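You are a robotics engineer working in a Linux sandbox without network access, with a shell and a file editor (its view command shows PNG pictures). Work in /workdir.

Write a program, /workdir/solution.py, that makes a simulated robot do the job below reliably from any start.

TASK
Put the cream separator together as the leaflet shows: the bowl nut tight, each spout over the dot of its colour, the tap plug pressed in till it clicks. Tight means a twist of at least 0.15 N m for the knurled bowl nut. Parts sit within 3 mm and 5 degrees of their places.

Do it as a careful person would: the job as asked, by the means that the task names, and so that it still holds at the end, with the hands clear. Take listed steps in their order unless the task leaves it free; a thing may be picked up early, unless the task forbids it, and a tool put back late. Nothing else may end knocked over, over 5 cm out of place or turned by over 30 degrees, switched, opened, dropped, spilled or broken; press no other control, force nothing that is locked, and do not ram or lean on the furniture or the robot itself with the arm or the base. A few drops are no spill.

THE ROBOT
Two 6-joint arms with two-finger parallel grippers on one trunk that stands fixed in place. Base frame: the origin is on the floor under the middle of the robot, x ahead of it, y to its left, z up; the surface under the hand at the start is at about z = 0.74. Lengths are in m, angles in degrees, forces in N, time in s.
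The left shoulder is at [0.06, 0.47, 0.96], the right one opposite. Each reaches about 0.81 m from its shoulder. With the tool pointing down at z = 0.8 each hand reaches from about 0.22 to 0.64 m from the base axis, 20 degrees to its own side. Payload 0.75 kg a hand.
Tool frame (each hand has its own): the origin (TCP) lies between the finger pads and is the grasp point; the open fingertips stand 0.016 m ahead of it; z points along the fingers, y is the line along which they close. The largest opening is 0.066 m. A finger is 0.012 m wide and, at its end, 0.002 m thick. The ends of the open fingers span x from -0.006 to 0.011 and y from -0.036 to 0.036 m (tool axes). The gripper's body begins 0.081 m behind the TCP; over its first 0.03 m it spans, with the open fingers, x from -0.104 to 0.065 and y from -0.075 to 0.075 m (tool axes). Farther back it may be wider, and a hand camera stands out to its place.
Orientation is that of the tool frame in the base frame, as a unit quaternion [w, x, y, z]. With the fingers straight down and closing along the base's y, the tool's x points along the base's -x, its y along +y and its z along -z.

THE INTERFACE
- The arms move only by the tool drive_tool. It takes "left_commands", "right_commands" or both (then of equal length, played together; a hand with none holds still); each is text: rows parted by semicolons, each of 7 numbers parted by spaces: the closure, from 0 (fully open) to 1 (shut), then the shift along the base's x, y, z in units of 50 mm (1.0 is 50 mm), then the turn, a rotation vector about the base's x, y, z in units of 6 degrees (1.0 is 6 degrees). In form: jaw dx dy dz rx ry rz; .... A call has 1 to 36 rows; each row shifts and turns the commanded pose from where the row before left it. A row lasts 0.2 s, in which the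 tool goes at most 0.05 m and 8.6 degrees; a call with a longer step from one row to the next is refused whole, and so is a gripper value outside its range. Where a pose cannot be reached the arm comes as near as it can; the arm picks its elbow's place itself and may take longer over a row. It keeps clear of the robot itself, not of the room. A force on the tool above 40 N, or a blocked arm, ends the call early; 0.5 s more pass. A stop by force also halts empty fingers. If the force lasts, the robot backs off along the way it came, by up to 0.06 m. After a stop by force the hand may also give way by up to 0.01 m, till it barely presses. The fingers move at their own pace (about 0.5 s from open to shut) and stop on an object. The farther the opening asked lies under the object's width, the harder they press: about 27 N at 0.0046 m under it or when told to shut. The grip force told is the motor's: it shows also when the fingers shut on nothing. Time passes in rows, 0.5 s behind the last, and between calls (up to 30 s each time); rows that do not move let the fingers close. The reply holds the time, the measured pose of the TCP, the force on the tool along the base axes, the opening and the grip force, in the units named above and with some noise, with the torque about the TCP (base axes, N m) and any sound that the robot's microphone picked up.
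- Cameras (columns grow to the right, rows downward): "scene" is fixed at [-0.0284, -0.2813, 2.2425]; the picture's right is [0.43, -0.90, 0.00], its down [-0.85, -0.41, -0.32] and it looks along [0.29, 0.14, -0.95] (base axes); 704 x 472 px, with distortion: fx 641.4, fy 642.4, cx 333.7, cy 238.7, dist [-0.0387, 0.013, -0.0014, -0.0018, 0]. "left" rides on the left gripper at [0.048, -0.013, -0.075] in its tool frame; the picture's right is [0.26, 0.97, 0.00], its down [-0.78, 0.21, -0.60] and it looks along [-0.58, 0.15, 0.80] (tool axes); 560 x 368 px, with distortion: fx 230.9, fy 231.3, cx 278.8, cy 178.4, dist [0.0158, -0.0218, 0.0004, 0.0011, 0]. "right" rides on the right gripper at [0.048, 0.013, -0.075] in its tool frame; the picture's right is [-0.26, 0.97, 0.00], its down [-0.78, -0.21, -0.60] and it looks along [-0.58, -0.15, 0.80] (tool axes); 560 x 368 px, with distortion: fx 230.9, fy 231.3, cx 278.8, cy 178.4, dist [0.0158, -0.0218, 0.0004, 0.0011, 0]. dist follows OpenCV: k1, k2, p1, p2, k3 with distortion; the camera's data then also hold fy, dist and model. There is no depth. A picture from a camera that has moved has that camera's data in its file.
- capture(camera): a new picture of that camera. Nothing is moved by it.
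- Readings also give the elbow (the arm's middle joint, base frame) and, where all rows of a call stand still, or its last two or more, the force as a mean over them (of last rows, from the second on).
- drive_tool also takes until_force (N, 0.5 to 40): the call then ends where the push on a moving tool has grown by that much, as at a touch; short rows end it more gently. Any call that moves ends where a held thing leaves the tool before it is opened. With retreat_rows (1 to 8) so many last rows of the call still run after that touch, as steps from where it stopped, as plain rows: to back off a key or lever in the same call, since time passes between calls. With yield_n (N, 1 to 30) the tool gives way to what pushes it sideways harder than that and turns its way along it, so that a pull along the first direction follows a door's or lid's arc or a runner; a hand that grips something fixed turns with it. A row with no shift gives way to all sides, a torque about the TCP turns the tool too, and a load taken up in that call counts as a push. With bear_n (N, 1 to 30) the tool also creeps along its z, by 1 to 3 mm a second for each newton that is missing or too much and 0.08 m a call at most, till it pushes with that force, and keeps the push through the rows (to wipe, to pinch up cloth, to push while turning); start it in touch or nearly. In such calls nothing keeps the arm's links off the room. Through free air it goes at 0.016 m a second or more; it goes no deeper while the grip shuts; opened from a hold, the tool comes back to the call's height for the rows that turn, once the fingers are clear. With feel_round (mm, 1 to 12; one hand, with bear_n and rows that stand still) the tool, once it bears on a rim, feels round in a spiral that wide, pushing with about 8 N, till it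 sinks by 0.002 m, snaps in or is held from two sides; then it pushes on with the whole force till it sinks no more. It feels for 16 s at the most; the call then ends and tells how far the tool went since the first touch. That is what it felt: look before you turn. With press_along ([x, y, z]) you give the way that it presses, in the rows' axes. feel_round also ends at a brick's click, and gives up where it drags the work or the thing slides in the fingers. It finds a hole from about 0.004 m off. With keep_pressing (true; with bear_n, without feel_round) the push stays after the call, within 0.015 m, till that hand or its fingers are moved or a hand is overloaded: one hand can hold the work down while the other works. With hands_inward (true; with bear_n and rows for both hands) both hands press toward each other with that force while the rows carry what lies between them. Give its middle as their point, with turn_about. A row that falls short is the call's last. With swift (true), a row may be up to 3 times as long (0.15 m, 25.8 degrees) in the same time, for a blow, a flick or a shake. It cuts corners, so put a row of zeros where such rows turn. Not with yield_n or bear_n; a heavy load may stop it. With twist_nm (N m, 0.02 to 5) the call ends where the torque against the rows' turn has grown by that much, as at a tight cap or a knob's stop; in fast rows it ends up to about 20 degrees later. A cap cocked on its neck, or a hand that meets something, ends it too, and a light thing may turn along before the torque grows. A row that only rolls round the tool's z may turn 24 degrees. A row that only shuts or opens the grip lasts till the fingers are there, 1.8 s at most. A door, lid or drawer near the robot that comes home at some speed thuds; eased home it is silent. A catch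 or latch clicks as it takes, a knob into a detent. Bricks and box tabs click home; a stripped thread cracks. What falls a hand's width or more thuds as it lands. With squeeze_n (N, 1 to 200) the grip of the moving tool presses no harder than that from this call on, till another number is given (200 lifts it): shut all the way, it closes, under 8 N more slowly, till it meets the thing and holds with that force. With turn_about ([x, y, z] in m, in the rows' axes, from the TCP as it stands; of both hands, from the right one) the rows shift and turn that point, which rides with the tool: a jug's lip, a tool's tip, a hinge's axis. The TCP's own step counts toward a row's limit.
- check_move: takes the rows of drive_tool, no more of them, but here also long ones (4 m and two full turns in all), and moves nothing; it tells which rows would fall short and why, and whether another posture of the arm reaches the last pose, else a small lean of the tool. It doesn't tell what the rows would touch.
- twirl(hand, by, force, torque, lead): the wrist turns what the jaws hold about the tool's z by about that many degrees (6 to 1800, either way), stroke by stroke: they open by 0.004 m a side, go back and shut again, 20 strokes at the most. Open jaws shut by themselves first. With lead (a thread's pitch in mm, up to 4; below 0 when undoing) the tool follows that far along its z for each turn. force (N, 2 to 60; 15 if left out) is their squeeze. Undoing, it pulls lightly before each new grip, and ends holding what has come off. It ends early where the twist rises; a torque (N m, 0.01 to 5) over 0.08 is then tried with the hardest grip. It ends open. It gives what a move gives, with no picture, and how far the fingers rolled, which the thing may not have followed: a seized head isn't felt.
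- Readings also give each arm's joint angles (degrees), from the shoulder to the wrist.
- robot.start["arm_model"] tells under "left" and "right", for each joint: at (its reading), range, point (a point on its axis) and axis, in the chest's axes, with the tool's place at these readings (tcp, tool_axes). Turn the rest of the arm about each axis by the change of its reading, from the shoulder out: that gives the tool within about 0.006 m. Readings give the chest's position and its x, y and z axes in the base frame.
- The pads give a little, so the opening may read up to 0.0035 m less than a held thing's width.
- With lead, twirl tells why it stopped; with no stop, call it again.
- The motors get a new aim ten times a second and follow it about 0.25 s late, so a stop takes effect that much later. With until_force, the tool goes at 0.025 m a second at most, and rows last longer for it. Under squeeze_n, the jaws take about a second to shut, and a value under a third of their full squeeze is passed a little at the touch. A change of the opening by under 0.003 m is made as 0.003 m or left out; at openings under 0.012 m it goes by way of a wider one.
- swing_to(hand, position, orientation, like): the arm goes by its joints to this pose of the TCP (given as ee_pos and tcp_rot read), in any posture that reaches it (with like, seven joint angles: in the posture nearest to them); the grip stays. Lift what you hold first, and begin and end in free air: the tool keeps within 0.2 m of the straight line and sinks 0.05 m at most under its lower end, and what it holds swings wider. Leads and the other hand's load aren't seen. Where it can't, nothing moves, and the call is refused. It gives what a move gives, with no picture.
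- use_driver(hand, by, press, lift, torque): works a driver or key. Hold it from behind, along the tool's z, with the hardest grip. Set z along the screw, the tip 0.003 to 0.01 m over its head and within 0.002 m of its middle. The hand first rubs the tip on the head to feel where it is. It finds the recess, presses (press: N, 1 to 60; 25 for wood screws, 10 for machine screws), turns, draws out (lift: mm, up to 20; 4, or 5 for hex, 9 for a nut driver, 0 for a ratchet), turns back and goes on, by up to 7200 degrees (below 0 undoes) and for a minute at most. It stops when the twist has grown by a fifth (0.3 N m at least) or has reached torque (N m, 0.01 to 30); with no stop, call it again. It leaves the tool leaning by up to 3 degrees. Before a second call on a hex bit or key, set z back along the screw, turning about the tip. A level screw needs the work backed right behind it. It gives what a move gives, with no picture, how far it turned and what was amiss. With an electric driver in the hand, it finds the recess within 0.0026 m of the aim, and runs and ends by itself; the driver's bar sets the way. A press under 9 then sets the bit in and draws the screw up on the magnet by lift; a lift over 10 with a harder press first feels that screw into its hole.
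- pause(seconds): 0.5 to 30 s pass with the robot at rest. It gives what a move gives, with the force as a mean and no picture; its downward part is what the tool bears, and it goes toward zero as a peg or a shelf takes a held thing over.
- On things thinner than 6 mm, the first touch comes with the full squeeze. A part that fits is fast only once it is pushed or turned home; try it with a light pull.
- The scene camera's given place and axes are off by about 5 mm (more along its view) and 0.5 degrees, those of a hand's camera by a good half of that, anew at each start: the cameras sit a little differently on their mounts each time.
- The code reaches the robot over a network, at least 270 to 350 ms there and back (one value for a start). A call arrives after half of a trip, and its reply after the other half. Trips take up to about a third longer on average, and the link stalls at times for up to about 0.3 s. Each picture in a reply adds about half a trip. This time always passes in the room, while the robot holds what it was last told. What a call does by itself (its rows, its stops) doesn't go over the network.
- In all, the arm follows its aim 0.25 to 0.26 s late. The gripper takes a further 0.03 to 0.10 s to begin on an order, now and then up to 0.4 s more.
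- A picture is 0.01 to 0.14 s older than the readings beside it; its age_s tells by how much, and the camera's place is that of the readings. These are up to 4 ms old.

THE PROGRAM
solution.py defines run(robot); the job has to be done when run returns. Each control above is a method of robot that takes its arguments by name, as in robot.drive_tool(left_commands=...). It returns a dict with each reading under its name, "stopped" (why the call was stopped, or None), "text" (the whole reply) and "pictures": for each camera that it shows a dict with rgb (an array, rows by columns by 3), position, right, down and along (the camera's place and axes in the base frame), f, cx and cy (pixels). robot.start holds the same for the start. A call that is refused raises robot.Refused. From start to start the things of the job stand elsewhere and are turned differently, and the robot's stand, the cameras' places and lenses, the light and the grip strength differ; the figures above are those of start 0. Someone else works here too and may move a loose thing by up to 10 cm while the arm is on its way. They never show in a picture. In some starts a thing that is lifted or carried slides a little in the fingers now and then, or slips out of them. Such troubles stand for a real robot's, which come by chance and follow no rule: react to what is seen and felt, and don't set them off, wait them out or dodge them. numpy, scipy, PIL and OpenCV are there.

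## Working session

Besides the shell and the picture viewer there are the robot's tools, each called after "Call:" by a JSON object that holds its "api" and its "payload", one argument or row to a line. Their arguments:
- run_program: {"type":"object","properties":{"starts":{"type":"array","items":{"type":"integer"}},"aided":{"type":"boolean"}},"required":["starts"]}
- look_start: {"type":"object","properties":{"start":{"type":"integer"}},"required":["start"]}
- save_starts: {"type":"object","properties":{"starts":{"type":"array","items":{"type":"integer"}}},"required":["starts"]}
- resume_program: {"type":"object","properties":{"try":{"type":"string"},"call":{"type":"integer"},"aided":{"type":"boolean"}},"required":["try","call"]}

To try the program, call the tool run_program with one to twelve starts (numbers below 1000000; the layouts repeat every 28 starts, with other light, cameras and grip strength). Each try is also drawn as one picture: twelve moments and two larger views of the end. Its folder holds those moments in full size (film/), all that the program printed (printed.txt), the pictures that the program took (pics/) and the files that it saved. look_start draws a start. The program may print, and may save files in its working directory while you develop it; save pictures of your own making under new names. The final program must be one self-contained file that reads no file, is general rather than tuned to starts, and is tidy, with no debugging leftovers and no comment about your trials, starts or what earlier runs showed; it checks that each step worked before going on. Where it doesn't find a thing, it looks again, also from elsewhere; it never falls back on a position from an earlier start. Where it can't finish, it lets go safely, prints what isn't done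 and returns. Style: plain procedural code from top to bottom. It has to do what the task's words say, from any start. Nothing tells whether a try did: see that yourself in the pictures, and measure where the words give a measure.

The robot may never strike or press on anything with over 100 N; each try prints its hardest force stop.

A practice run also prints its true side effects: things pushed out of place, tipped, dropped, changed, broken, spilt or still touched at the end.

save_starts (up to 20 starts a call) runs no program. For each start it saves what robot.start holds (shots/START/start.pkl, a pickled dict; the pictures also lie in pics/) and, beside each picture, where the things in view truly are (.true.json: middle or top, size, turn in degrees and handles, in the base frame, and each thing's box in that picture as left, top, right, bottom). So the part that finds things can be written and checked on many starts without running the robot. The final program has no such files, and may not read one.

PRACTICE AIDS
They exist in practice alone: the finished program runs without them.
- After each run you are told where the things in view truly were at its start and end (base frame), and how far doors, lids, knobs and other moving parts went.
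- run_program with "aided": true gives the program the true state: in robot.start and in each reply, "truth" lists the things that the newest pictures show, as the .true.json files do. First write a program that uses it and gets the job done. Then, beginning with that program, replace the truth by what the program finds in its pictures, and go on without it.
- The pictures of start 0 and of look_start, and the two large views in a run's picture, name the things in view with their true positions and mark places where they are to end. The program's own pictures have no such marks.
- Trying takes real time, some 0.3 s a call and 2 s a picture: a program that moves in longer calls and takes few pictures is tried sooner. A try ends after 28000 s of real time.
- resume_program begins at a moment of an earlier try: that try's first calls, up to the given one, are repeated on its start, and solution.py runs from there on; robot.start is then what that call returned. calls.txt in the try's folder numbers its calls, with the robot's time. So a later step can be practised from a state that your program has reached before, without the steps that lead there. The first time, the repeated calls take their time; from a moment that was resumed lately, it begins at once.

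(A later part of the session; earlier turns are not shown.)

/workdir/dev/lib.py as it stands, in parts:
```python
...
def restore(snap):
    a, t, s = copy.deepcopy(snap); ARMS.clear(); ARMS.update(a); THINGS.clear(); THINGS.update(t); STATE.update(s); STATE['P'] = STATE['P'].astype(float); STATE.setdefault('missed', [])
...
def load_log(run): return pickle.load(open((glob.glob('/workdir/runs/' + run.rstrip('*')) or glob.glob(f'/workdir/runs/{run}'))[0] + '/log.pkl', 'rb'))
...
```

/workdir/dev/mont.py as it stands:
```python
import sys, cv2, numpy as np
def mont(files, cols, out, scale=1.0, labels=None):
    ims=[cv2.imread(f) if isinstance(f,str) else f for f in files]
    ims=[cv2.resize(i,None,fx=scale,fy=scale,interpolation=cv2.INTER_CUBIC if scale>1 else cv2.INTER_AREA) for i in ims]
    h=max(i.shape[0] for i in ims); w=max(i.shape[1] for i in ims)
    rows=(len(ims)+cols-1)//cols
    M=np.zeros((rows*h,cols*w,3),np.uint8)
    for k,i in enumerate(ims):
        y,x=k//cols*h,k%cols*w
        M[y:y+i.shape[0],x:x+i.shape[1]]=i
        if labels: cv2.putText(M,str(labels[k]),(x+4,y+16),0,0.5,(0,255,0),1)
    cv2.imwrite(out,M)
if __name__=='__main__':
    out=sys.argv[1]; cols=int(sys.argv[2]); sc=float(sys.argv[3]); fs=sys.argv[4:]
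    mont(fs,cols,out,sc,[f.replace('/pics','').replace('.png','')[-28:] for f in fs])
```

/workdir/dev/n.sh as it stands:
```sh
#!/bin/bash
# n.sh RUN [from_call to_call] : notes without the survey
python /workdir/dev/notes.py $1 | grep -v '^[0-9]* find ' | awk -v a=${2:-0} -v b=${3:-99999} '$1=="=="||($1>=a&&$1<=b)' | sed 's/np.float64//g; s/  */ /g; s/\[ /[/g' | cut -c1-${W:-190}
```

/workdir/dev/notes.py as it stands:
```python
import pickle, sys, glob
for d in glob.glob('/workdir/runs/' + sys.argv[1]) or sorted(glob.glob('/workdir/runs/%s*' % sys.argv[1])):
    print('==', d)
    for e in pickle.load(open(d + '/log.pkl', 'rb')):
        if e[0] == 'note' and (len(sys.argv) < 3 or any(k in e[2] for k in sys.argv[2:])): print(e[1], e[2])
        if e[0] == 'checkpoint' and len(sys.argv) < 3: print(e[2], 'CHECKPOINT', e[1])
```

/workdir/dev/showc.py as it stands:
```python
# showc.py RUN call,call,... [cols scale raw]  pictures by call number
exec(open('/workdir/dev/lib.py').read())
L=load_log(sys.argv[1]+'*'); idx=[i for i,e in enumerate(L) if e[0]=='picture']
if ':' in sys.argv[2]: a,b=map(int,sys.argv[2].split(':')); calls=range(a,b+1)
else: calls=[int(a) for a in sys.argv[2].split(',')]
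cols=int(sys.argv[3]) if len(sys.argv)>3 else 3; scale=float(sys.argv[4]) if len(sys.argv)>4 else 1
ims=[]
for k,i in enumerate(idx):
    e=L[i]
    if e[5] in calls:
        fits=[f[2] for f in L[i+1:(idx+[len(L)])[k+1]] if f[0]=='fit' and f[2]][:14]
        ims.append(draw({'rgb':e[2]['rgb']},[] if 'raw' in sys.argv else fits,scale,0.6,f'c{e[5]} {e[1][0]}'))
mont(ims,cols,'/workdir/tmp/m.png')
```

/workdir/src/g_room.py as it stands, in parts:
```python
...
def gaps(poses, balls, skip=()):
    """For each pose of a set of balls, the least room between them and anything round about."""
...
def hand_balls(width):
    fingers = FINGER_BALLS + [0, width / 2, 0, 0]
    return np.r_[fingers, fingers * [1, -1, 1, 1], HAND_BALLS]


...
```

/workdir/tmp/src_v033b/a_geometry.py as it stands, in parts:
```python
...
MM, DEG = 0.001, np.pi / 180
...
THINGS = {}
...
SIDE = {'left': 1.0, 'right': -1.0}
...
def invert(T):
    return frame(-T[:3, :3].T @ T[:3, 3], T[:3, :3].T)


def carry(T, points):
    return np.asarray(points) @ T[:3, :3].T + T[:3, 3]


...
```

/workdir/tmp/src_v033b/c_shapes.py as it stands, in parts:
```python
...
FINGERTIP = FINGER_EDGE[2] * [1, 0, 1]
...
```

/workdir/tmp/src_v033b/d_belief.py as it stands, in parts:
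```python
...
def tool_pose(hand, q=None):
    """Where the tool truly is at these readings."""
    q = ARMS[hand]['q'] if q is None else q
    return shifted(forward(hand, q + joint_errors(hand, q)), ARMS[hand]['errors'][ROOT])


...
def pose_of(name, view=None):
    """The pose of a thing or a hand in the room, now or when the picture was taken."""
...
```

Call:
{"api": "run_program", "payload": {
  "starts": [100,81,73,64,49,50,51,55],
  "aided": true
}}

```text
start 100: the program ran to its end; ended at 743 s after 318 calls; force stops 0; side effects: none; picture: runs/034_start100/film.png
truly, at the start (base frame, m): bowl base middle [0.556, 0.093, 0.783], turned -103.0 degrees; sealing ring middle [0.286, 0.377, 0.76], turned -86.0 degrees; cone disc middle [0.292, 0.288, 0.772], turned -86.0 degrees; cone disc middle [0.298, 0.198, 0.772], turned -86.0 degrees; cone disc middle [0.304, 0.108, 0.772], turned -86.0 degrees; cone disc middle [0.376, 0.383, 0.772], turned -86.0 degrees; cone disc middle [0.382, 0.294, 0.772], turned -86.0 degrees; cone disc middle [0.388, 0.204, 0.772], turned -86.0 degrees; brass top disc middle [0.394, 0.114, 0.777], turned -86.0 degrees; bowl hood middle [0.511, 0.38, 0.773], turned -109.0 degrees; skim milk spout middle [0.381, -0.218, 0.769], turned -15.0 degrees; cream spout middle [0.417, -0.415, 0.761], turned -97.0 degrees; float chamber middle [0.572, -0.251, 0.763], turned -22.0 degrees; milk float middle [0.512, 0.243, 0.753], turned 54.0 degrees; milk tank middle [0.62, -0.517, 0.78], turned 158.0 degrees; knurled bowl nut middle [0.616, 0.244, 0.746], turned 136.0 degrees
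truly, at the end (base frame, m): bowl base middle [0.556, 0.093, 0.783], turned -103.0 degrees; sealing ring middle [0.286, 0.377, 0.76], turned -86.0 degrees; cone disc middle [0.292, 0.288, 0.772], turned -86.0 degrees; cone disc middle [0.298, 0.198, 0.772], turned -86.0 degrees; cone disc middle [0.304, 0.108, 0.772], turned -86.0 degrees; cone disc middle [0.376, 0.383, 0.772], turned -86.0 degrees; cone disc middle [0.382, 0.294, 0.772], turned -86.0 degrees; cone disc middle [0.388, 0.204, 0.772], turned -86.0 degrees; brass top disc middle [0.394, 0.114, 0.777], turned -86.0 degrees; bowl hood middle [0.511, 0.38, 0.773], turned -109.0 degrees; skim milk spout middle [0.436, -0.024, 0.858], turned 124.0 degrees; cream spout middle [0.434, -0.075, 0.9], turned -126.0 degrees; float chamber middle [0.453, -0.049, 0.936], turned 20.0 degrees; milk tank middle [0.453, -0.048, 0.991], turned -130.0 degrees; knurled bowl nut middle [0.616, 0.244, 0.746], turned 136.0 degrees; tap plug middle [0.453, -0.048, 1.004], turned 177.0 degrees
lay_out_plug stopped in row 1 (right hand): the held thing left the tool; the commanded pose is now the measured one
fit_part chamber a part is no longer where it was

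start 81: the program ran to its end; ended at 535 s after 215 calls; force stops 0; side effects: sep frame crank was changed; picture: runs/034_start81/film.png
truly, at the start (base frame, m): bowl base middle [0.493, 0.042, 0.783], turned -89.0 degrees; sealing ring middle [0.259, 0.331, 0.76], turned -81.0 degrees; cone disc middle [0.274, 0.243, 0.772], turned -81.0 degrees; cone disc middle [0.289, 0.154, 0.772], turned -81.0 degrees; cone disc middle [0.303, 0.065, 0.772], turned -81.0 degrees; cone disc middle [0.348, 0.346, 0.772], turned -81.0 degrees; cone disc middle [0.363, 0.257, 0.772], turned -81.0 degrees; cone disc middle [0.378, 0.168, 0.772], turned -81.0 degrees; brass top disc middle [0.392, 0.08, 0.777], turned -81.0 degrees; bowl hood middle [0.497, 0.152, 0.773], turned 177.0 degrees; skim milk spout middle [0.281, -0.268, 0.769], turned -15.0 degrees; cream spout middle [0.278, -0.461, 0.761], turned -72.0 degrees; float chamber middle [0.611, -0.213, 0.763], turned -82.0 degrees; milk float middle [0.504, 0.358, 0.753], turned 57.0 degrees; milk tank middle [0.472, -0.48, 0.78], turned -170.0 degrees; knurled bowl nut middle [0.484, 0.248, 0.746], turned -82.0 degrees
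truly, at the end (base frame, m): bowl base middle [0.493, 0.042, 0.783], turned -89.0 degrees; sealing ring middle [0.259, 0.331, 0.76], turned -81.0 degrees; cone disc middle [0.274, 0.243, 0.772], turned -81.0 degrees; cone disc middle [0.289, 0.154, 0.772], turned -81.0 degrees; cone disc middle [0.303, 0.065, 0.772], turned -81.0 degrees; cone disc middle [0.348, 0.346, 0.772], turned -81.0 degrees; cone disc middle [0.363, 0.257, 0.772], turned -81.0 degrees; cone disc middle [0.378, 0.168, 0.772], turned -81.0 degrees; brass top disc middle [0.392, 0.08, 0.777], turned -81.0 degrees; bowl hood middle [0.497, 0.152, 0.773], turned 177.0 degrees; skim milk spout middle [0.337, -0.073, 0.858], turned 124.0 degrees; cream spout middle [0.337, -0.127, 0.9], turned -125.0 degrees; float chamber middle [0.355, -0.101, 0.936], turned -56.0 degrees; milk tank middle [0.355, -0.1, 0.991], turned -176.0 degrees; knurled bowl nut middle [0.484, 0.248, 0.746], turned -82.0 degrees; tap plug middle [0.355, -0.1, 1.004], turned -176.0 degrees

start 73: the program ran to its end; ended at 815 s after 329 calls; force stops 0; side effects: none; picture: runs/034_start73/film.png
truly, at the start (base frame, m): bowl base middle [0.571, -0.02, 0.783], turned 93.0 degrees; sealing ring middle [0.315, 0.281, 0.76], turned -92.0 degrees; cone disc middle [0.311, 0.191, 0.772], turned -92.0 degrees; cone disc middle [0.308, 0.101, 0.772], turned -92.0 degrees; cone disc middle [0.304, 0.011, 0.772], turned -92.0 degrees; cone disc middle [0.405, 0.277, 0.772], turned -92.0 degrees; cone disc middle [0.401, 0.187, 0.772], turned -92.0 degrees; cone disc middle [0.398, 0.097, 0.772], turned -92.0 degrees; brass top disc middle [0.394, 0.007, 0.777], turned -92.0 degrees; bowl hood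 middle [0.567, 0.102, 0.773], turned -38.0 degrees; skim milk spout middle [0.353, -0.319, 0.769], turned -14.0 degrees; cream spout middle [0.364, -0.498, 0.761], turned -112.0 degrees; float chamber middle [0.546, -0.342, 0.763], turned 0.0 degrees; milk float middle [0.53, 0.397, 0.753], turned 74.0 degrees; milk tank middle [0.566, -0.593, 0.78], turned 168.0 degrees; knurled bowl nut middle [0.488, 0.311, 0.746], turned 50.0 degrees
truly, at the end (base frame, m): bowl base middle [0.571, -0.02, 0.783], turned 93.0 degrees; sealing ring middle [0.315, 0.281, 0.76], turned -92.0 degrees; cone disc middle [0.311, 0.191, 0.772], turned -92.0 degrees; cone disc middle [0.308, 0.101, 0.772], turned -92.0 degrees; cone disc middle [0.304, 0.011, 0.772], turned -92.0 degrees; cone disc middle [0.405, 0.277, 0.772], turned -92.0 degrees; cone disc middle [0.401, 0.187, 0.772], turned -92.0 degrees; cone disc middle [0.398, 0.097, 0.772], turned -92.0 degrees; brass top disc middle [0.394, 0.007, 0.777], turned -92.0 degrees; bowl hood middle [0.567, 0.102, 0.773], turned -38.0 degrees; skim milk spout middle [0.437, -0.124, 0.858], turned 124.0 degrees; cream spout middle [0.52, -0.171, 0.902], turned -108.0 degrees; float chamber middle [0.546, -0.342, 0.763], turned 0.0 degrees; milk float middle [0.53, 0.397, 0.753], turned 74.0 degrees; milk tank middle [0.566, -0.593, 0.78], turned 168.0 degrees; knurled bowl nut middle [0.488, 0.311, 0.746], turned 50.0 degrees
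truly, parts that move: separator crank turns from 0 (shut) to 360 (open) degrees: 0 at the start, 0 to 0 on the way, 0 at the end
set_spouts a cup has jumped out of its seat
set_spouts the yellow spout is nowhere to be seen
set_spouts the yellow spout is nowhere to be seen
set_spouts the yellow spout is nowhere to be seen
set_spouts the yellow spout is nowhere to be seen
set_spouts the yellow spout is nowhere to be seen
set_spouts the yellow spout is nowhere to be seen
set_spouts the yellow spout is nowhere to be seen
CRASH RuntimeError('the yellow spout is nowhere to be seen')

start 64: the program ran to its end; ended at 1371 s after 557 calls; force stops 1, the hardest at 51 N; side effects: sep float on the floor; picture: runs/034_start64/film.png
truly, at the start (base frame, m): bowl base middle [0.576, -0.005, 0.783], turned -179.0 degrees; sealing ring middle [0.308, 0.291, 0.76], turned -80.0 degrees; cone disc middle [0.324, 0.203, 0.772], turned -80.0 degrees; cone disc middle [0.34, 0.114, 0.772], turned -80.0 degrees; cone disc middle [0.356, 0.025, 0.772], turned -80.0 degrees; cone disc middle [0.396, 0.307, 0.772], turned -80.0 degrees; cone disc middle [0.412, 0.219, 0.772], turned -80.0 degrees; cone disc middle [0.428, 0.13, 0.772], turned -80.0 degrees; brass top disc middle [0.445, 0.042, 0.777], turned -80.0 degrees; bowl hood middle [0.583, 0.142, 0.773], turned -86.0 degrees; skim milk spout middle [0.381, -0.318, 0.769], turned -15.0 degrees; cream spout middle [0.336, -0.525, 0.761], turned -79.0 degrees; float chamber middle [0.615, -0.344, 0.763], turned -171.0 degrees; milk float middle [0.605, 0.305, 0.753], turned -16.0 degrees; milk tank middle [0.564, -0.611, 0.78], turned 130.0 degrees; knurled bowl nut middle [0.614, 0.374, 0.746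], turned -127.0 degrees
truly, at the end (base frame, m): bowl base middle [0.628, 0.082, 0.783], turned -155.0 degrees; sealing ring middle [0.308, 0.291, 0.76], turned -80.0 degrees; cone disc middle [0.324, 0.203, 0.772], turned -81.0 degrees; cone disc middle [0.343, 0.114, 0.774], turned -79.0 degrees; cone disc middle [0.356, 0.028, 0.772], turned -87.0 degrees; cone disc middle [0.396, 0.308, 0.772], turned -80.0 degrees; cone disc middle [0.412, 0.219, 0.772], turned -80.0 degrees; cone disc middle [0.428, 0.13, 0.772], turned -80.0 degrees; brass top disc middle [0.445, 0.042, 0.777], turned -80.0 degrees; bowl hood middle [0.583, 0.142, 0.773], turned -86.0 degrees; skim milk spout middle [0.431, -0.17, 0.861], turned -151.0 degrees; cream spout middle [0.411, -0.053, 0.769], turned -9.0 degrees; float chamber middle [0.264, 0.122, 0.768], turned 115.0 degrees; milk tank middle [0.619, -0.025, 0.78], turned -116.0 degrees; knurled bowl nut middle [0.614, 0.374, 0.746], turned -127.0 degrees; tap plug middle [0.619, -0.025, 0.793], turned -104.0 degrees
truly, parts that move: separator crank turns from 0 (shut) to 360 (open) degrees: 0 at the start, 0 to 0 on the way, 0 at the end
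fit_part chamber a part is no longer where it was
fit_part chamber it has slid too far to be carried
press_plug a cup has jumped out of its seat
true_up a cup has jumped out of its seat
true_up a cup has jumped out of its seat
true_up a part is no longer where it was
true_up a part is no longer where it was
true_up the tank is nowhere to be seen
true_up the tank is nowhere to be seen
true_up the tank is nowhere to be seen
true_up the tank is nowhere to be seen
CRASH RuntimeError('the tank is nowhere to be seen')

start 49: the program ran to its end; ended at 726 s after 299 calls; force stops 0; side effects: none; picture: runs/034_start49/film.png
truly, at the start (base frame, m): bowl base middle [0.569, 0.096, 0.783], turned 4.0 degrees; sealing ring middle [0.335, 0.406, 0.76], turned -90.0 degrees; cone disc middle [0.336, 0.316, 0.772], turned -90.0 degrees; cone disc middle [0.336, 0.226, 0.772], turned -90.0 degrees; cone disc middle [0.336, 0.136, 0.772], turned -90.0 degrees; cone disc middle [0.425, 0.406, 0.772], turned -90.0 degrees; cone disc middle [0.426, 0.316, 0.772], turned -90.0 degrees; cone disc middle [0.426, 0.226, 0.772], turned -90.0 degrees; brass top disc middle [0.426, 0.136, 0.777], turned -90.0 degrees; bowl hood middle [0.555, 0.2, 0.773], turned -12.0 degrees; skim milk spout middle [0.309, -0.233, 0.769], turned -105.0 degrees; cream spout middle [0.265, -0.44, 0.761], turned -86.0 degrees; float chamber middle [0.599, -0.223, 0.763], turned -112.0 degrees; milk float middle [0.578, 0.423, 0.753], turned -120.0 degrees; milk tank middle [0.503, -0.502, 0.78], turned -82.0 degrees; knurled bowl nut middle [0.562, 0.279, 0.746], turned -137.0 degrees
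truly, at the end (base frame, m): bowl base middle [0.569, 0.096, 0.783], turned 4.0 degrees; sealing ring middle [0.335, 0.406, 0.76], turned -90.0 degrees; cone disc middle [0.336, 0.316, 0.772], turned -90.0 degrees; cone disc middle [0.336, 0.226, 0.772], turned -90.0 degrees; cone disc middle [0.336, 0.136, 0.772], turned -90.0 degrees; cone disc middle [0.425, 0.406, 0.772], turned -90.0 degrees; cone disc middle [0.426, 0.316, 0.772], turned -90.0 degrees; cone disc middle [0.426, 0.226, 0.772], turned -90.0 degrees; brass top disc middle [0.426, 0.136, 0.777], turned -90.0 degrees; bowl hood middle [0.555, 0.2, 0.773], turned -12.0 degrees; skim milk spout middle [0.387, -0.023, 0.858], turned 124.0 degrees; cream spout middle [0.386, -0.076, 0.9], turned -125.0 degrees; float chamber middle [0.558, -0.146, 0.786], turned -105.0 degrees; milk float middle [0.578, 0.423, 0.753], turned -120.0 degrees; milk tank middle [0.503, -0.502, 0.78], turned -82.0 degrees; knurled bowl nut middle [0.562, 0.279, 0.746], turned -137.0 degrees
fit_part chamber stopped in row 7 (right hand): the held thing left the tool; the commanded pose is now the measured one
fit_part chamber the chamber is nowhere to be seen
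fit_part chamber the chamber is nowhere to be seen
fit_part chamber the chamber is nowhere to be seen
fit_part chamber the chamber is nowhere to be seen
fit_part chamber the chamber is nowhere to be seen
fit_part chamber the chamber is nowhere to be seen
fit_part chamber the chamber is nowhere to be seen
CRASH RuntimeError('the chamber is nowhere to be seen')

start 50: the program ran to its end; ended at 742 s after 289 calls; force stops 0; side effects: none; picture: runs/034_start50/film.png
truly, at the start (base frame, m): bowl base middle [0.491, 0.075, 0.783], turned -89.0 degrees; sealing ring middle [0.257, 0.31, 0.76], turned -85.0 degrees; cone disc middle [0.264, 0.221, 0.772], turned -85.0 degrees; cone disc middle [0.271, 0.131, 0.772], turned -85.0 degrees; cone disc middle [0.278, 0.041, 0.772], turned -85.0 degrees; cone disc middle [0.347, 0.318, 0.772], turned -85.0 degrees; cone disc middle [0.354, 0.228, 0.772], turned -85.0 degrees; cone disc middle [0.361, 0.138, 0.772], turned -85.0 degrees; brass top disc middle [0.368, 0.048, 0.777], turned -85.0 degrees; bowl hood middle [0.563, 0.196, 0.773], turned -146.0 degrees; skim milk spout middle [0.346, -0.266, 0.769], turned -16.0 degrees; cream spout middle [0.265, -0.466, 0.761], turned -78.0 degrees; float chamber middle [0.593, -0.309, 0.763], turned -85.0 degrees; milk float middle [0.382, 0.442, 0.753], turned 97.0 degrees; milk tank middle [0.51, -0.525, 0.78], turned 42.0 degrees; knurled bowl nut middle [0.48, 0.316, 0.746], turned 110.0 degrees
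truly, at the end (base frame, m): bowl base middle [0.491, 0.075, 0.783], turned -89.0 degrees; cone disc middle [0.264, 0.221, 0.772], turned -85.0 degrees; cone disc middle [0.271, 0.131, 0.772], turned -85.0 degrees; cone disc middle [0.278, 0.041, 0.772], turned -85.0 degrees; cone disc middle [0.354, 0.228, 0.772], turned -85.0 degrees; cone disc middle [0.361, 0.138, 0.772], turned -85.0 degrees; brass top disc middle [0.368, 0.048, 0.777], turned -85.0 degrees; skim milk spout middle [0.387, -0.074, 0.858], turned 125.0 degrees; cream spout middle [0.388, -0.126, 0.9], turned -124.0 degrees; float chamber middle [0.406, -0.099, 0.936], turned -50.0 degrees; milk tank middle [0.406, -0.1, 0.991], turned 41.0 degrees; knurled bowl nut middle [0.48, 0.316, 0.746], turned 110.0 degrees; tap plug middle [0.406, -0.1, 1.004], turned -130.0 degrees; draining board middle [0.312, 0.179, 0.763], turned -85.0 degrees; separator crank middle [0.53, -0.162, 0.792], turned to 0.0 degrees (shut 0.0, open 360.0)
truly, parts that move: separator crank turns from 0 (shut) to 360 (open) degrees: 0 at the start, 0 to 0 on the way, 0 at the end
fit_part float a part is no longer where it was
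fit_part float the arm cannot reach there
fit_part float a part is no longer where it was

start 51: the program ran to its end; ended at 515 s after 232 calls; force stops 0; side effects: none; picture: runs/034_start51/film.png
truly, at the start (base frame, m): bowl base middle [0.596, 0.058, 0.783], turned 10.0 degrees; sealing ring middle [0.359, 0.338, 0.76], turned -92.0 degrees; cone disc middle [0.355, 0.248, 0.772], turned -92.0 degrees; cone disc middle [0.352, 0.158, 0.772], turned -92.0 degrees; cone disc middle [0.348, 0.068, 0.772], turned -92.0 degrees; cone disc middle [0.449, 0.334, 0.772], turned -92.0 degrees; cone disc middle [0.445, 0.244, 0.772], turned -92.0 degrees; cone disc middle [0.441, 0.154, 0.772], turned -92.0 degrees; brass top disc middle [0.438, 0.064, 0.777], turned -92.0 degrees; bowl hood middle [0.549, 0.18, 0.773], turned -82.0 degrees; skim milk spout middle [0.431, -0.268, 0.769], turned -15.0 degrees; cream spout middle [0.416, -0.448, 0.761], turned -98.0 degrees; float chamber middle [0.679, -0.273, 0.763], turned 60.0 degrees; milk float middle [0.586, 0.405, 0.753], turned 27.0 degrees; milk tank middle [0.624, -0.488, 0.78], turned -28.0 degrees; knurled bowl nut middle [0.574, 0.276, 0.746], turned 41.0 degrees
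truly, at the end (base frame, m): bowl base middle [0.596, 0.058, 0.783], turned 10.0 degrees; sealing ring middle [0.359, 0.338, 0.76], turned -92.0 degrees; cone disc middle [0.355, 0.248, 0.772], turned -92.0 degrees; cone disc middle [0.352, 0.158, 0.772], turned -92.0 degrees; cone disc middle [0.348, 0.068, 0.772], turned -92.0 degrees; cone disc middle [0.449, 0.334, 0.772], turned -92.0 degrees; cone disc middle [0.445, 0.244, 0.772], turned -92.0 degrees; cone disc middle [0.441, 0.154, 0.772], turned -92.0 degrees; brass top disc middle [0.438, 0.064, 0.777], turned -92.0 degrees; bowl hood middle [0.549, 0.18, 0.773], turned -82.0 degrees; skim milk spout middle [0.487, -0.074, 0.858], turned 124.0 degrees; cream spout middle [0.488, -0.127, 0.9], turned -125.0 degrees; float chamber middle [0.506, -0.1, 0.936], turned 82.0 degrees; milk tank middle [0.506, -0.101, 0.991], turned 7.0 degrees; knurled bowl nut middle [0.574, 0.276, 0.746], turned 41.0 degrees; tap plug middle [0.506, -0.101, 1.004], turned -12.0 degrees

start 55: the program ran to its end; ended at 1547 s after 574 calls; force stops 0; side effects: none; picture: runs/034_start55/film.png
truly, at the start (base frame, m): bowl base middle [0.472, 0.028, 0.783], turned -88.0 degrees; sealing ring middle [0.227, 0.258, 0.76], turned -87.0 degrees; cone disc middle [0.233, 0.168, 0.772], turned -87.0 degrees; cone disc middle [0.238, 0.079, 0.772], turned -87.0 degrees; cone disc middle [0.244, -0.011, 0.772], turned -87.0 degrees; cone disc middle [0.317, 0.264, 0.772], turned -87.0 degrees; cone disc middle [0.323, 0.174, 0.772], turned -87.0 degrees; cone disc middle [0.328, 0.084, 0.772], turned -87.0 degrees; brass top disc middle [0.333, -0.006, 0.777], turned -87.0 degrees; bowl hood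 middle [0.446, 0.165, 0.773], turned 74.0 degrees; skim milk spout middle [0.362, -0.288, 0.769], turned -167.0 degrees; cream spout middle [0.262, -0.496, 0.761], turned 74.0 degrees; float chamber middle [0.548, -0.336, 0.763], turned -133.0 degrees; milk float middle [0.445, 0.358, 0.753], turned 75.0 degrees; milk tank middle [0.527, -0.538, 0.78], turned -108.0 degrees; knurled bowl nut middle [0.497, 0.259, 0.746], turned -17.0 degrees
truly, at the end (base frame, m): cone disc middle [0.238, 0.079, 0.772], turned -86.0 degrees; cone disc middle [0.317, 0.264, 0.772], turned -87.0 degrees; cone disc middle [0.322, 0.174, 0.772], turned -87.0 degrees; cone disc middle [0.328, 0.084, 0.772], turned -86.0 degrees; brass top disc middle [0.333, -0.006, 0.777], turned -86.0 degrees; bowl hood middle [0.394, 0.25, 0.773], turned 46.0 degrees; skim milk spout middle [0.377, -0.136, 0.858], turned 154.0 degrees; cream spout middle [0.31, -0.336, 0.761], turned -4.0 degrees; float chamber middle [0.479, -0.068, 0.771], turned -44.0 degrees; milk float middle [0.483, -0.05, 0.769], turned -46.0 degrees; milk tank middle [0.495, 0.076, 0.794], turned 43.0 degrees; separator crank middle [0.53, -0.212, 0.792], turned to 0.0 degrees (shut 0.0, open 360.0); tap stand middle [0.26, -0.15, 0.75], turned -90.0 degrees; leaflet middle [0.693, 0.249, 0.873], turned -90.0 degrees; draining board middle [0.28, 0.126, 0.763], turned -86.0 degrees
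truly, parts that move: separator crank turns from 0 (shut) to 360 (open) degrees: 0 at the start, 0 to 0 on the way, 0 at the end
lay_out_plug stopped in row 6 (right hand): the held thing left the tool; the commanded pose is now the measured one
lay_out_plug a part is no longer where it was
lay_out_plug a part is no longer where it was
fit_part float no hand can bring it home
fit_part float no hand can bring it home
fit_part float no hand can bring it home
fit_part float no hand can bring it home
fit_part float no hand can bring it home
fit_part float no hand can bring it home
fit_part plug a part is no longer where it was
fit_part plug the plug is nowhere to be seen
fit_part plug a part is no longer where it was
fit_part plug a part is no longer where it was
fit_part plug the tank is nowhere to be seen
fit_part plug a part is no longer where it was
fit_part plug a part is no longer where it was
fit_part plug a part is no longer where it was
CRASH RuntimeError('a part is no longer where it was')
```

```bash
cd /workdir; W=170 dev/n.sh 034_start73 0 9999 | grep -v "^[0-9]* \(post\|down to\|pipe\|CHECK\)" | sed -n '1,200p' | grep -n "" | sed -n '14,75p' | cut -d: -f2-
```

```text
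37 sight plug 0.77 moved [-0.1 0.1 -1.5 -0.7 2.3 0.1] [0.71] w 22.70
37 put back plug 1 0.93
45 DONE bring the plug within reach 
45 plan blue spout right 15 0.70
48 take look blue spout 0.74 [-0.4 -0.2 0.1 -0.1 0.1 -0.2]
50 take look blue spout 0.73 [-0.4 0.2 0. 0. 0. 0. ]
52 closed [-0. -1. 0.4] after [-0.9 -0.1 0.3] width 5.60 30.00
54 sight blue spout 0.76 moved [1.3 1.1 0.7 -0.5 -0. 1.8] [0.7] w 5.60
57 sight blue spout 0.73 moved [0.1 0.5 0.2 -0.4 0. 0.3] [None] w 5.60
59 watch l blue spout 0.78 [0.62] [0.6 105.5 1.2 -0.1] [2.9 107. 1.3 -0.2]
62 turned blue spout [2.1 19.1 0.2 0.2]
64 sight blue spout 0.70 moved [-0.1 0.2 0.1 -0.2 -0.2 0.2] [0.6] w 5.60
65 watch l blue spout 0.59 [0.69] [0.8 11. 0.3 0.1] [1. 10.7 0.3 0.2]
67 watch l blue spout 0.59 [0.66] [1.1 5.6 0.1 -0.2] [0.7 5.7 0.2 -0.1]
70 turned blue spout [1.2 0.7 0. -1.4]
70 inspect l blue spout 0.64 [0.68] [1.2 0.7 0. -1.4]
70 DONE fit the blue spout [('skim milk ', [0.437, -0.123], [0.829, 0.887], 123.0, 0)]
71 turned blue spout [1.3 0.8 0.1 -1.5]
71 DONE set the spouts over their dots 
71 plan yellow spout right 20 0.69
73 take look yellow spout 0.86 [-0.5 -0.2 0.1 -0.1 0. 0.4]
75 take look yellow spout 0.89 [-0.1 -0. 0. -0.1 0. 0.7]
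78 closed [0.1 0. -0.8] after [-0.9 -0.1 -0.6] width 4.70 29.40
80 sight yellow spout 0.83 moved [-3.3 -0.3 1.9 1.1 -0. 2.4] [None, None] w 4.70
82 sight yellow spout 0.82 moved [0.1 -0.1 0.1 0.1 0. -0.1] [None, 0.82] w 4.70
84 watch l yellow spout 0.60 [None, 0.65] [1.3 56.8 0.4 -0.1] [1.8 57. 0.3 -1.2]
93 sight yellow spout 0.89 moved [-1.4 -0. 2.5 -2.7 -3.5 -8.4] [None, 0.53] w 4.70
94 watch l yellow spout 0.58 [None, 0.67] [2. 8.5 3.6 8.5] [1.8 7.5 3.6 8.9]
96 watch l yellow spout 0.63 [None, 0.73] [0.7 10.4 0.3 0.2] [2.2 12. 0.5 -0.7]
98 watch l yellow spout 0.65 [None, 0.67] [1.7 14.8 0.3 -0.1] [1.6 14.6 0.2 -0.1]
100 watch l yellow spout 0.60 [None, 0.76] [0.2 9.3 0.1 0.2] [0.2 9.1 0.2 -0. ]
103 turned yellow spout [0.8 0.4 0.2 -9.8]
103 inspect l yellow spout 0.72 [None, 0.75] [0.8 0.4 0.2 -9.8]
103 DONE fit the yellow spout [('skim milk ', [0.437, -0.123], [0.829, 0.887], 123.0, 0), ('cream spou', [0.431, -0.172], [0.879, 0.921], -135.0, 0)]
105 turned blue spout [2.1 0.9 0.1 -1.5]
107 turned yellow spout [0.8 0.3 0.2 -9.7]
107 turn spout yellow spout right -9.74 0.00 -6.77 0.15
109 turned yellow spout [0.7 0.3 0.2 -9.7]
112 turned yellow spout [0.9 0.2 0.1 -0.3]
115 inspect l yellow spout 0.59 [0.62, 0.48] [2.3 -0.2 0.5 8.2]
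116 turned blue spout [1. 0.3 0.1 38.5]
117 turned yellow spout [2.2 0.1 0.4 8. ]
117 turn spout blue spout right 38.59 0.00 6.77 0.90
120 turned blue spout [0.8 0.3 0.2 37.9]
123 turned blue spout [0.7 0.3 0.3 0.1]
127 inspect l yellow spout 0.46 [0.53, 0.71] [10.5 3.5 6.9 -8.3]
129 inspect r yellow spout None [None, 0.8] [10.6 3.6 6.9 -8.4]
129 TROUBLE set_spouts () a cup has jumped out of its seat 
135 inspect l yellow spout None [None, 0.72] [0.4 0. 0.2 -0. ]
136 inspect r yellow spout None [None, 0.82] [0.3 0. 0.2 -0. ]
138 turned blue spout [1.7 1. 0.3 -1.4]
138 inspect l blue spout 0.67 [0.69] [1.7 1. 0.3 -1.4]
140 inspect l yellow spout None [0.7, 0.62] [0.6 0.1 0.3 -0. ]
141 inspect r yellow spout None [None, 0.83] [0.6 0.4 0.3 -0. ]
141 MEND from yellow spout
142 inspect l yellow spout None [0.73, 0.64] [0.2 0.1 0.2 0. ]
143 inspect r yellow spout None [None, 0.83] [0.2 0.1 0.2 0. ]
145 search yellow spout right [265.9 -250.1 1004.1]
147 search yellow spout left [370.1 87.9 1002.3]
149 search yellow spout right [378.6 -235.9 1003.5]
151 search yellow spout right [362.8 -103.7 1000. ]
153 search yellow spout right [573. -252.9 1001. ]
```

View /workdir/runs/034_start73/film.png

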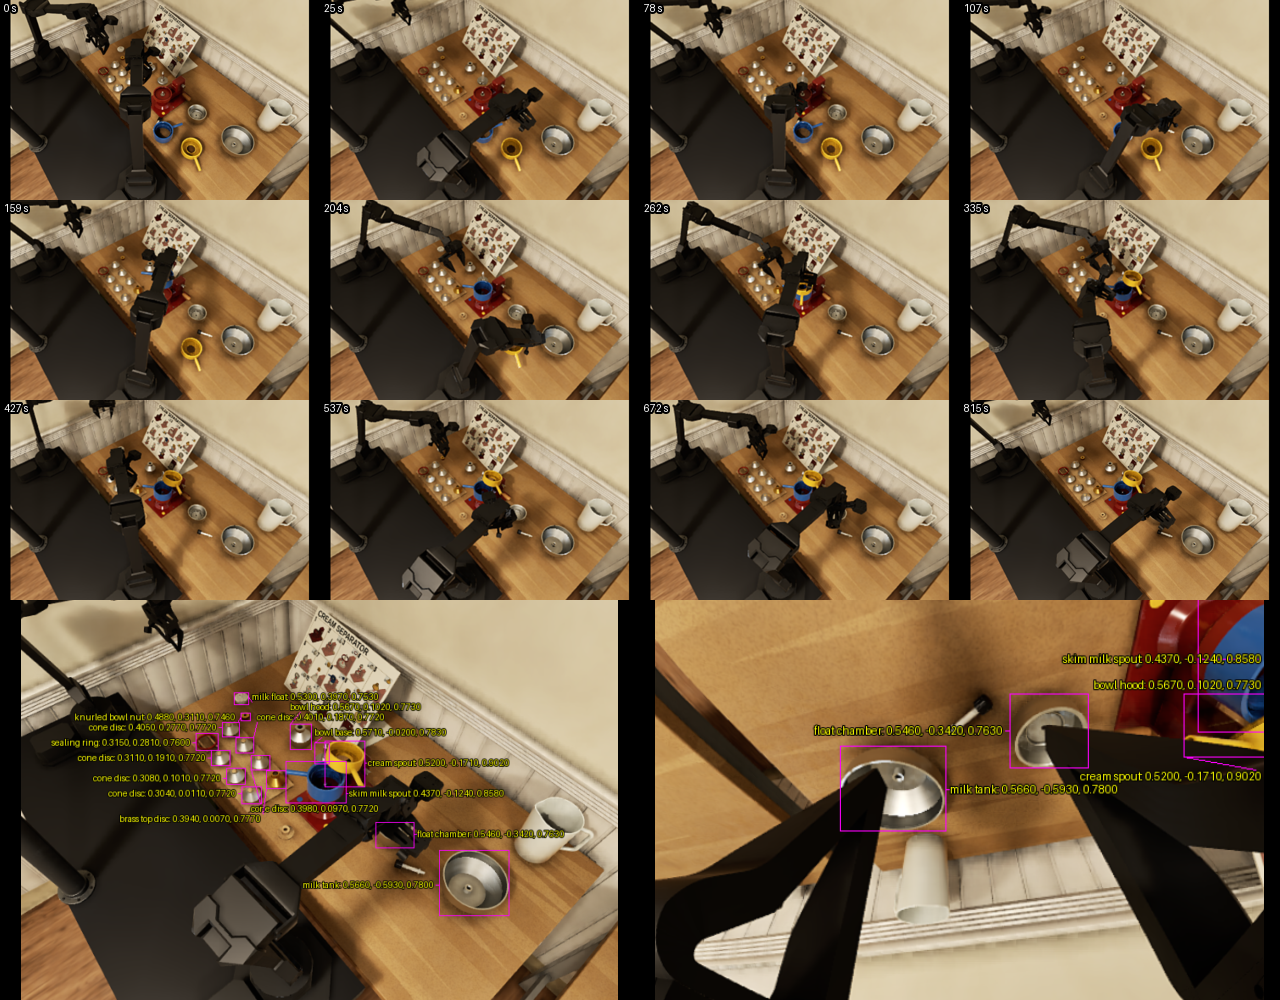

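```bash
cd /workdir; cat > dev/t81.py <<'E'
# hand path and truth between two calls
exec(open('/workdir/dev/lib.py').read())
L=load_log(sys.argv[1]); a,b=int(sys.argv[2]),int(sys.argv[3]); names=sys.argv[4].split(',')
for e in L:
    if e[0]=='picture' and e[5]<=b:
        if e[5]>=a-6: restore(e[3])
        if e[5]>=a:
            t=e[4]; t=(t['things'] if isinstance(t,dict) else t) or []
            print(e[5],'pic',e[1][0],[(x['name'][:6],x['centre'][:2],x['foot_top_z'][0],x['yaw'],x['tilt']) for x in t if 'foot_top_z' in x and any(n in x['name'] for n in names)])
    if e[0]=='reply' and a<=e[1]['call']<=b and THINGS:
        st=invert(pose_of('stand')); out=[]
        for h in SIDE:
            q=e[2][h][0]; T=tool_pose(h,q); bl=hand_balls(e[1][h+'_gripper_width'])
            out.append('%s %s w%2.0f gap%4.0f F%s'%(h[0],(carry(st,carry(T,FINGERTIP))/MM).round().astype(int),e[1][h+'_gripper_width']/MM,gaps([T],bl)[0]/MM,np.round(e[1][h+'_contact_force']).astype(int)))
        print(e[1]['call'],'%.0fs'%e[1]['time'],' | '.join(out),e[1]['stopped'] and 'STOP' or '',e[1].get('heard') or '')
E
OMP_NUM_THREADS=1 python3 dev/t81.py 034_start73 105 130 spout; OMP_NUM_THREADS=1 python3 dev/showc.py 034_start73 109,112,115,120,123,127 3 1.1 raw
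```

```text
105 pic l [('skim m', [0.437, -0.123], 0.829, 123.0, 0), ('cream ', [0.431, -0.172], 0.879, -135.0, 0)]
106 262s l [-55 142 166] w66 gap 123 F[ 10 -10  -4] | r [-86 -66 258] w66 gap 211 F[9 8 1]  
107 pic r [('skim m', [0.437, -0.123], 0.829, 123.0, 0), ('cream ', [0.431, -0.172], 0.879, -135.0, 0)]
108 265s l [-55 142 168] w66 gap 125 F[ 8 -8 -3] | r [-86 -84 185] w40 gap  34 F[8 8 0]  
109 pic r [('skim m', [0.437, -0.123], 0.829, 123.0, 0), ('cream ', [0.431, -0.172], 0.879, -135.0, 0)]
110 269s l [-55 142 168] w66 gap 125 F[ 7 -7 -3] | r [-74 -74 142] w40 gap  12 F[ 0 -1  4]  
111 272s l [-55 142 169] w66 gap 126 F[ 6 -7 -3] | r [-50 -91 143] w40 gap  -1 F[-8 -5  0]  
112 pic r [('skim m', [0.437, -0.123], 0.829, 123.0, 0), ('cream ', [0.436, -0.177], 0.879, -126.0, 0)]
113 274s l [-55 142 169] w66 gap 126 F[ 6 -6 -3] | r [-58 -87 143] w40 gap   9 F[ 7  4 -4]  
114 277s l [-55 142 170] w66 gap 126 F[ 5 -6 -2] | r [-66 -99 186] w40 gap  33 F[ 1  0 -7]  
115 pic l [('skim m', [0.424, -0.14], 0.829, 163.0, 0), ('cream ', [0.44, -0.179], 0.879, -117.0, 0)]
116 pic l [('skim m', [0.424, -0.14], 0.829, 163.0, 0), ('cream ', [0.44, -0.179], 0.879, -117.0, 0)]
117 pic r [('skim m', [0.424, -0.14], 0.829, 163.0, 0), ('cream ', [0.44, -0.179], 0.879, -117.0, 0)]
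118 284s l [-105  604  273] w66 gap 243 F[11 -2  2] | r [-64 -99 188] w40 gap  33 F[ 3  2 -5]  
119 290s l [-106  605  273] w66 gap 242 F[ 7 -1  0] | r [-101   29  163] w40 gap  33 F[ -8 -10  -1]  
120 pic r [('skim m', [0.424, -0.14], 0.829, 163.0, 0), ('cream ', [0.44, -0.179], 0.879, -117.0, 0)]
121 293s l [-106  605  273] w66 gap 241 F[7 0 0] | r [-103   31  115] w40 gap  13 F[1 1 4]  
122 299s l [-107  605  273] w66 gap 241 F[ 5 -1  1] | r [-51  94 115] w40 gap  19 F[-10 -10   1]  
123 pic r [('skim m', [0.437, -0.124], 0.829, 126.0, 1), ('cream ', [0.427, -0.163], 0.88, -156.0, 1)]
124 301s l [-107  605  273] w66 gap 241 F[ 6  0 -1] | r [-59  89 114] w40 gap  10 F[13 14 -1]  
125 304s l [-107  605  273] w66 gap 241 F[4 0 0] | r [-59  90 157] w40 gap  29 F[ 1  0 -6]  
126 312s l [-161   82  194] w66 gap  94 F[-1  8  3] | r [-58  92 162] w40 gap  31 F[ 3  4 -3]  
127 pic l [('skim m', [0.437, -0.124], 0.829, 124.0, 0), ('cream ', [0.52, -0.171], 0.857, -108.0, 18)]
128 320s l [-162   81  193] w66 gap  94 F[0 5 2] | r [-109  -17  215] w66 gap 154 F[1 3 5]  
129 pic r [('skim m', [0.437, -0.124], 0.829, 124.0, 0), ('cream ', [0.52, -0.171], 0.857, -108.0, 18)]
130 pic l [('skim m', [0.437, -0.124], 0.829, 124.0, 0), ('cream ', [0.52, -0.171], 0.857, -108.0, 18)]
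```

View /workdir/tmp/m.png

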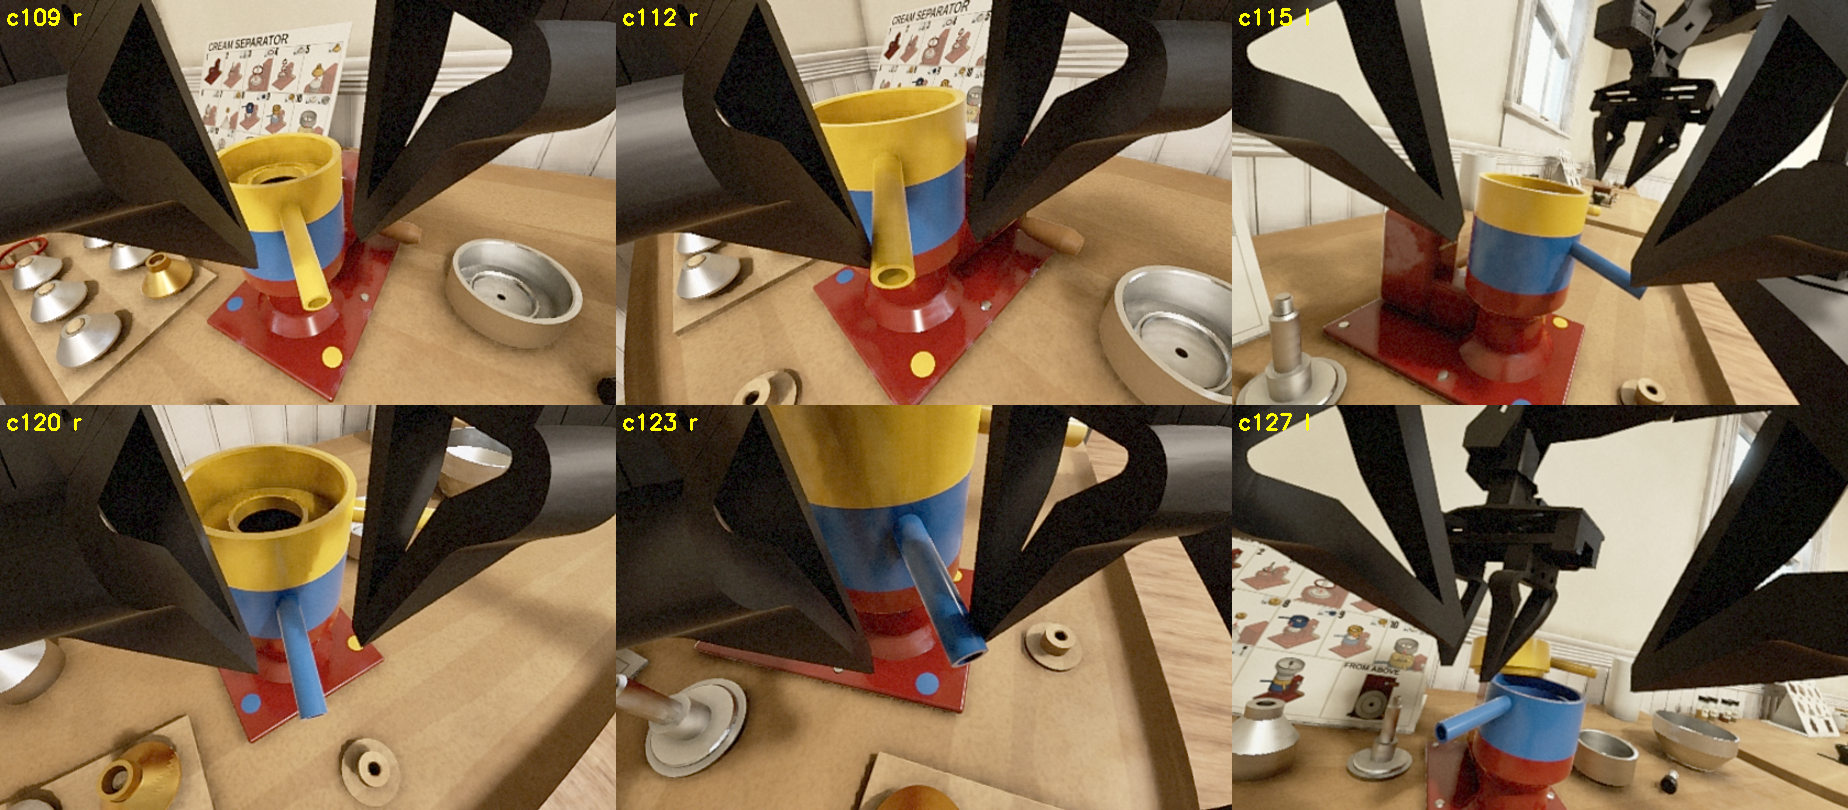

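```bash
cd /workdir; W=190 dev/n.sh 034_start64 0 9999 | grep -v "^[0-9]* \(post\|down to\|pipe\|CHECK\|take look\|sight\|watch\|closed\|search\|plug ways\)" | sed -n '8,75p'
```

```text
35 put back plug 1 1.03
42 DONE bring the plug within reach 
42 plan blue spout right 20 0.69
59 turned blue spout [2.3 20.3 0.4 0.2]
67 turned blue spout [1.9 0.8 0.2 -0.3]
67 inspect l blue spout 0.72 [0.73] [1.9 0.8 0.2 -0.3]
67 DONE fit the blue spout [('skim milk ', [0.437, -0.123], [0.829, 0.887], 124.0, 0)]
68 turned blue spout [2.2 0.8 0.2 -0.3]
68 DONE set the spouts over their dots 
68 plan yellow spout right 15 0.73
84 turned yellow spout [1.7 18. 0.4 -4.5]
100 turned yellow spout [0.9 0.4 0.1 -0.2]
100 inspect l yellow spout 0.75 [None, 0.84] [0.9 0.4 0.1 -0.2]
100 DONE fit the yellow spout [('skim milk ', [0.437, -0.123], [0.829, 0.887], 124.0, 0), ('cream spou', [0.436, -0.175], [0.879, 0.921], -126.0, 0)]
101 turned blue spout [2.2 0.8 0.2 -0.3]
103 turned yellow spout [0.8 0.5 0.3 -0.5]
103 DONE set the spouts over their dots 
103 plan chamber right 25 0.45
105 TROUBLE fit_part ('chamber',) a part is no longer where it was 
110 turned yellow spout [1.1 0.6 0.2 -0.2]
110 inspect l yellow spout 0.70 [None, 0.79] [1.1 0.6 0.2 -0.2]
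112 found chamber [522.7 -332.1 740.9]
112 plan chamber right 25 0.45
120 TROUBLE fit_part ('chamber',) it has slid too far to be carried 
129 turned yellow spout [1.1 0.6 0.2 -0.2]
129 inspect l yellow spout 0.72 [None, 0.82] [1.1 0.6 0.2 -0.2]
129 plan chamber right 25 0.49
151 inspect l chamber 0.71 [None, 0.81, 0.85] [0.4 -0.1 0.2 0. ]
151 DONE fit the chamber [('skim milk ', [0.437, -0.123], [0.829, 0.887], 124.0, 0), ('cream spou', [0.437, -0.176], [0.879, 0.921], -126.0, 0), ('float cham', [0.455, -0.15], [0.913, 0.959]
151 relay float left 25 0 0.83 ((0.8745181971066589), 'r', 20) [250. 0. 740.]
159 put back float 1 0.51
166 plan float right 20 0.87
190 inspect l float 0.87 [None, 0.9, 0.86, 0.7] [0.9 1.5 3.1 0. ]
190 DONE fit the float [('float cham', [0.455, -0.15], [0.913, 0.959], 132.0, 0), ('milk float', [0.456, -0.15], [0.924, 0.95], 147.0, 0)]
190 plan tank right 25 0.47
209 inspect l tank 0.77 [None, 0.89, 0.85, None, None] [2. 0.4 0.1 0. ]
209 DONE fit the tank [('skim milk ', [0.437, -0.123], [0.829, 0.887], 124.0, 0), ('cream spou', [0.436, -0.175], [0.879, 0.921], -126.0, 0), ('milk tank', [0.455, -0.148], [0.951, 1.031], -
209 plan plug right 50 0.91
215 soft close 23.20 8.10
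224 soft 23.20 6.00
233 inspect l plug 0.86 [None, 0.9, 0.86, None, None, 0.71] [0.7 0.5 3.2 0. ]
233 DONE fit the plug [('milk tank', [0.455, -0.148], [0.951, 1.031], -159.0, 0), ('tap plug', [0.454, -0.148], [0.964, 1.046], -148.0, 0)]
233 press with right 0.74 20.00
238 press 5 [-0.7 0.3 -0.4] [8.8, 7.0, 16.6] None 
239 press 9 [-1.6 -0.3 -0.8] [1.0, 0.9, 12.4] None 
240 press 13 [-2.7 -1.1 -0.9] [-6.1, -6.0, 8.8] None 
241 press 17 [-3.2 -0.7 -0.8] [-5.5, -3.4, 11.4] None 
242 press 21 [-1.8 -0.2 -1.4] [-0.8, -1.6, 14.8] None snap
244 inspect l tank 0.71 [None, 0.57, 0.56, None, None, None] [2.9 0.7 0.1 0. ]
246 inspect r tank 0.66 [None, None, 0.66, None, None, None] [3. 0.6 0.1 0. ]
246 TROUBLE press_plug () a cup has jumped out of its seat 
251 inspect l tank 0.70 [None, 0.82, 0.71, None, None, None] [2.8 0.7 0.1 0. ]
251 DONE press in the plug 
252 turned blue spout [0.5 -0.2 0.3 -15.1]
254 turned yellow spout [2.1 0.8 0.2 -18.7]
254 turn spout blue spout left -15.03 1.80 -3.81 2.37
256 turned blue spout [0.8 -0.4 0.4 -15.2]
259 turned blue spout [1.3 -0.2 0.4 -2.7]
261 turned blue spout [1.7 -0. 0.4 2. ]
265 inspect l tank 0.81 [None, None, 0.95, None, None, 0.65] [0.6 -0.3 0.2 0. ]
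267 turned blue spout [1.8 -0.1 0.4 2.8]
268 turned yellow spout [1.4 0.6 0.1 -3.9]
268 turn spout yellow spout right -3.87 0.00 -6.77 1.97
270 turned yellow spout [1.4 0.4 0.1 -4.1]
273 turned yellow spout [0.2 0.3 0.2 -0.7]
276 inspect l tank 0.64 [0.67, 0.8, 0.85, 0.72, None, None] [1.5 0.7 0.4 0. ]
277 turned blue spout [1.1 -0.5 0.4 1.1]
278 turned yellow spout [1. 0.4 0.3 4.8]
```

```bash
cd /workdir; for d in runs/02[6-9]_start* runs/03[0-4]_start*; do n=$(W=200 dev/n.sh $(basename $d) 0 9999 2>/dev/null | grep -c "turn spout"); j=$(grep -c jumped $d/printed.txt); [ "$n$j" != "00" ] && echo -n "$(basename $d):$n/$j "; done
```

```text
027_start28:2/0 027_start51:4/1 027_start52:2/0 028_start29:1/0 028_start36:1/0 028_start39:1/1 028_start55:6/2 031_start53:1/0 033_start102:1/0 033_start98:1/0 034_start100:1/0 034_start50:1/0 034_start64:5/3 034_start73:2/1 
```

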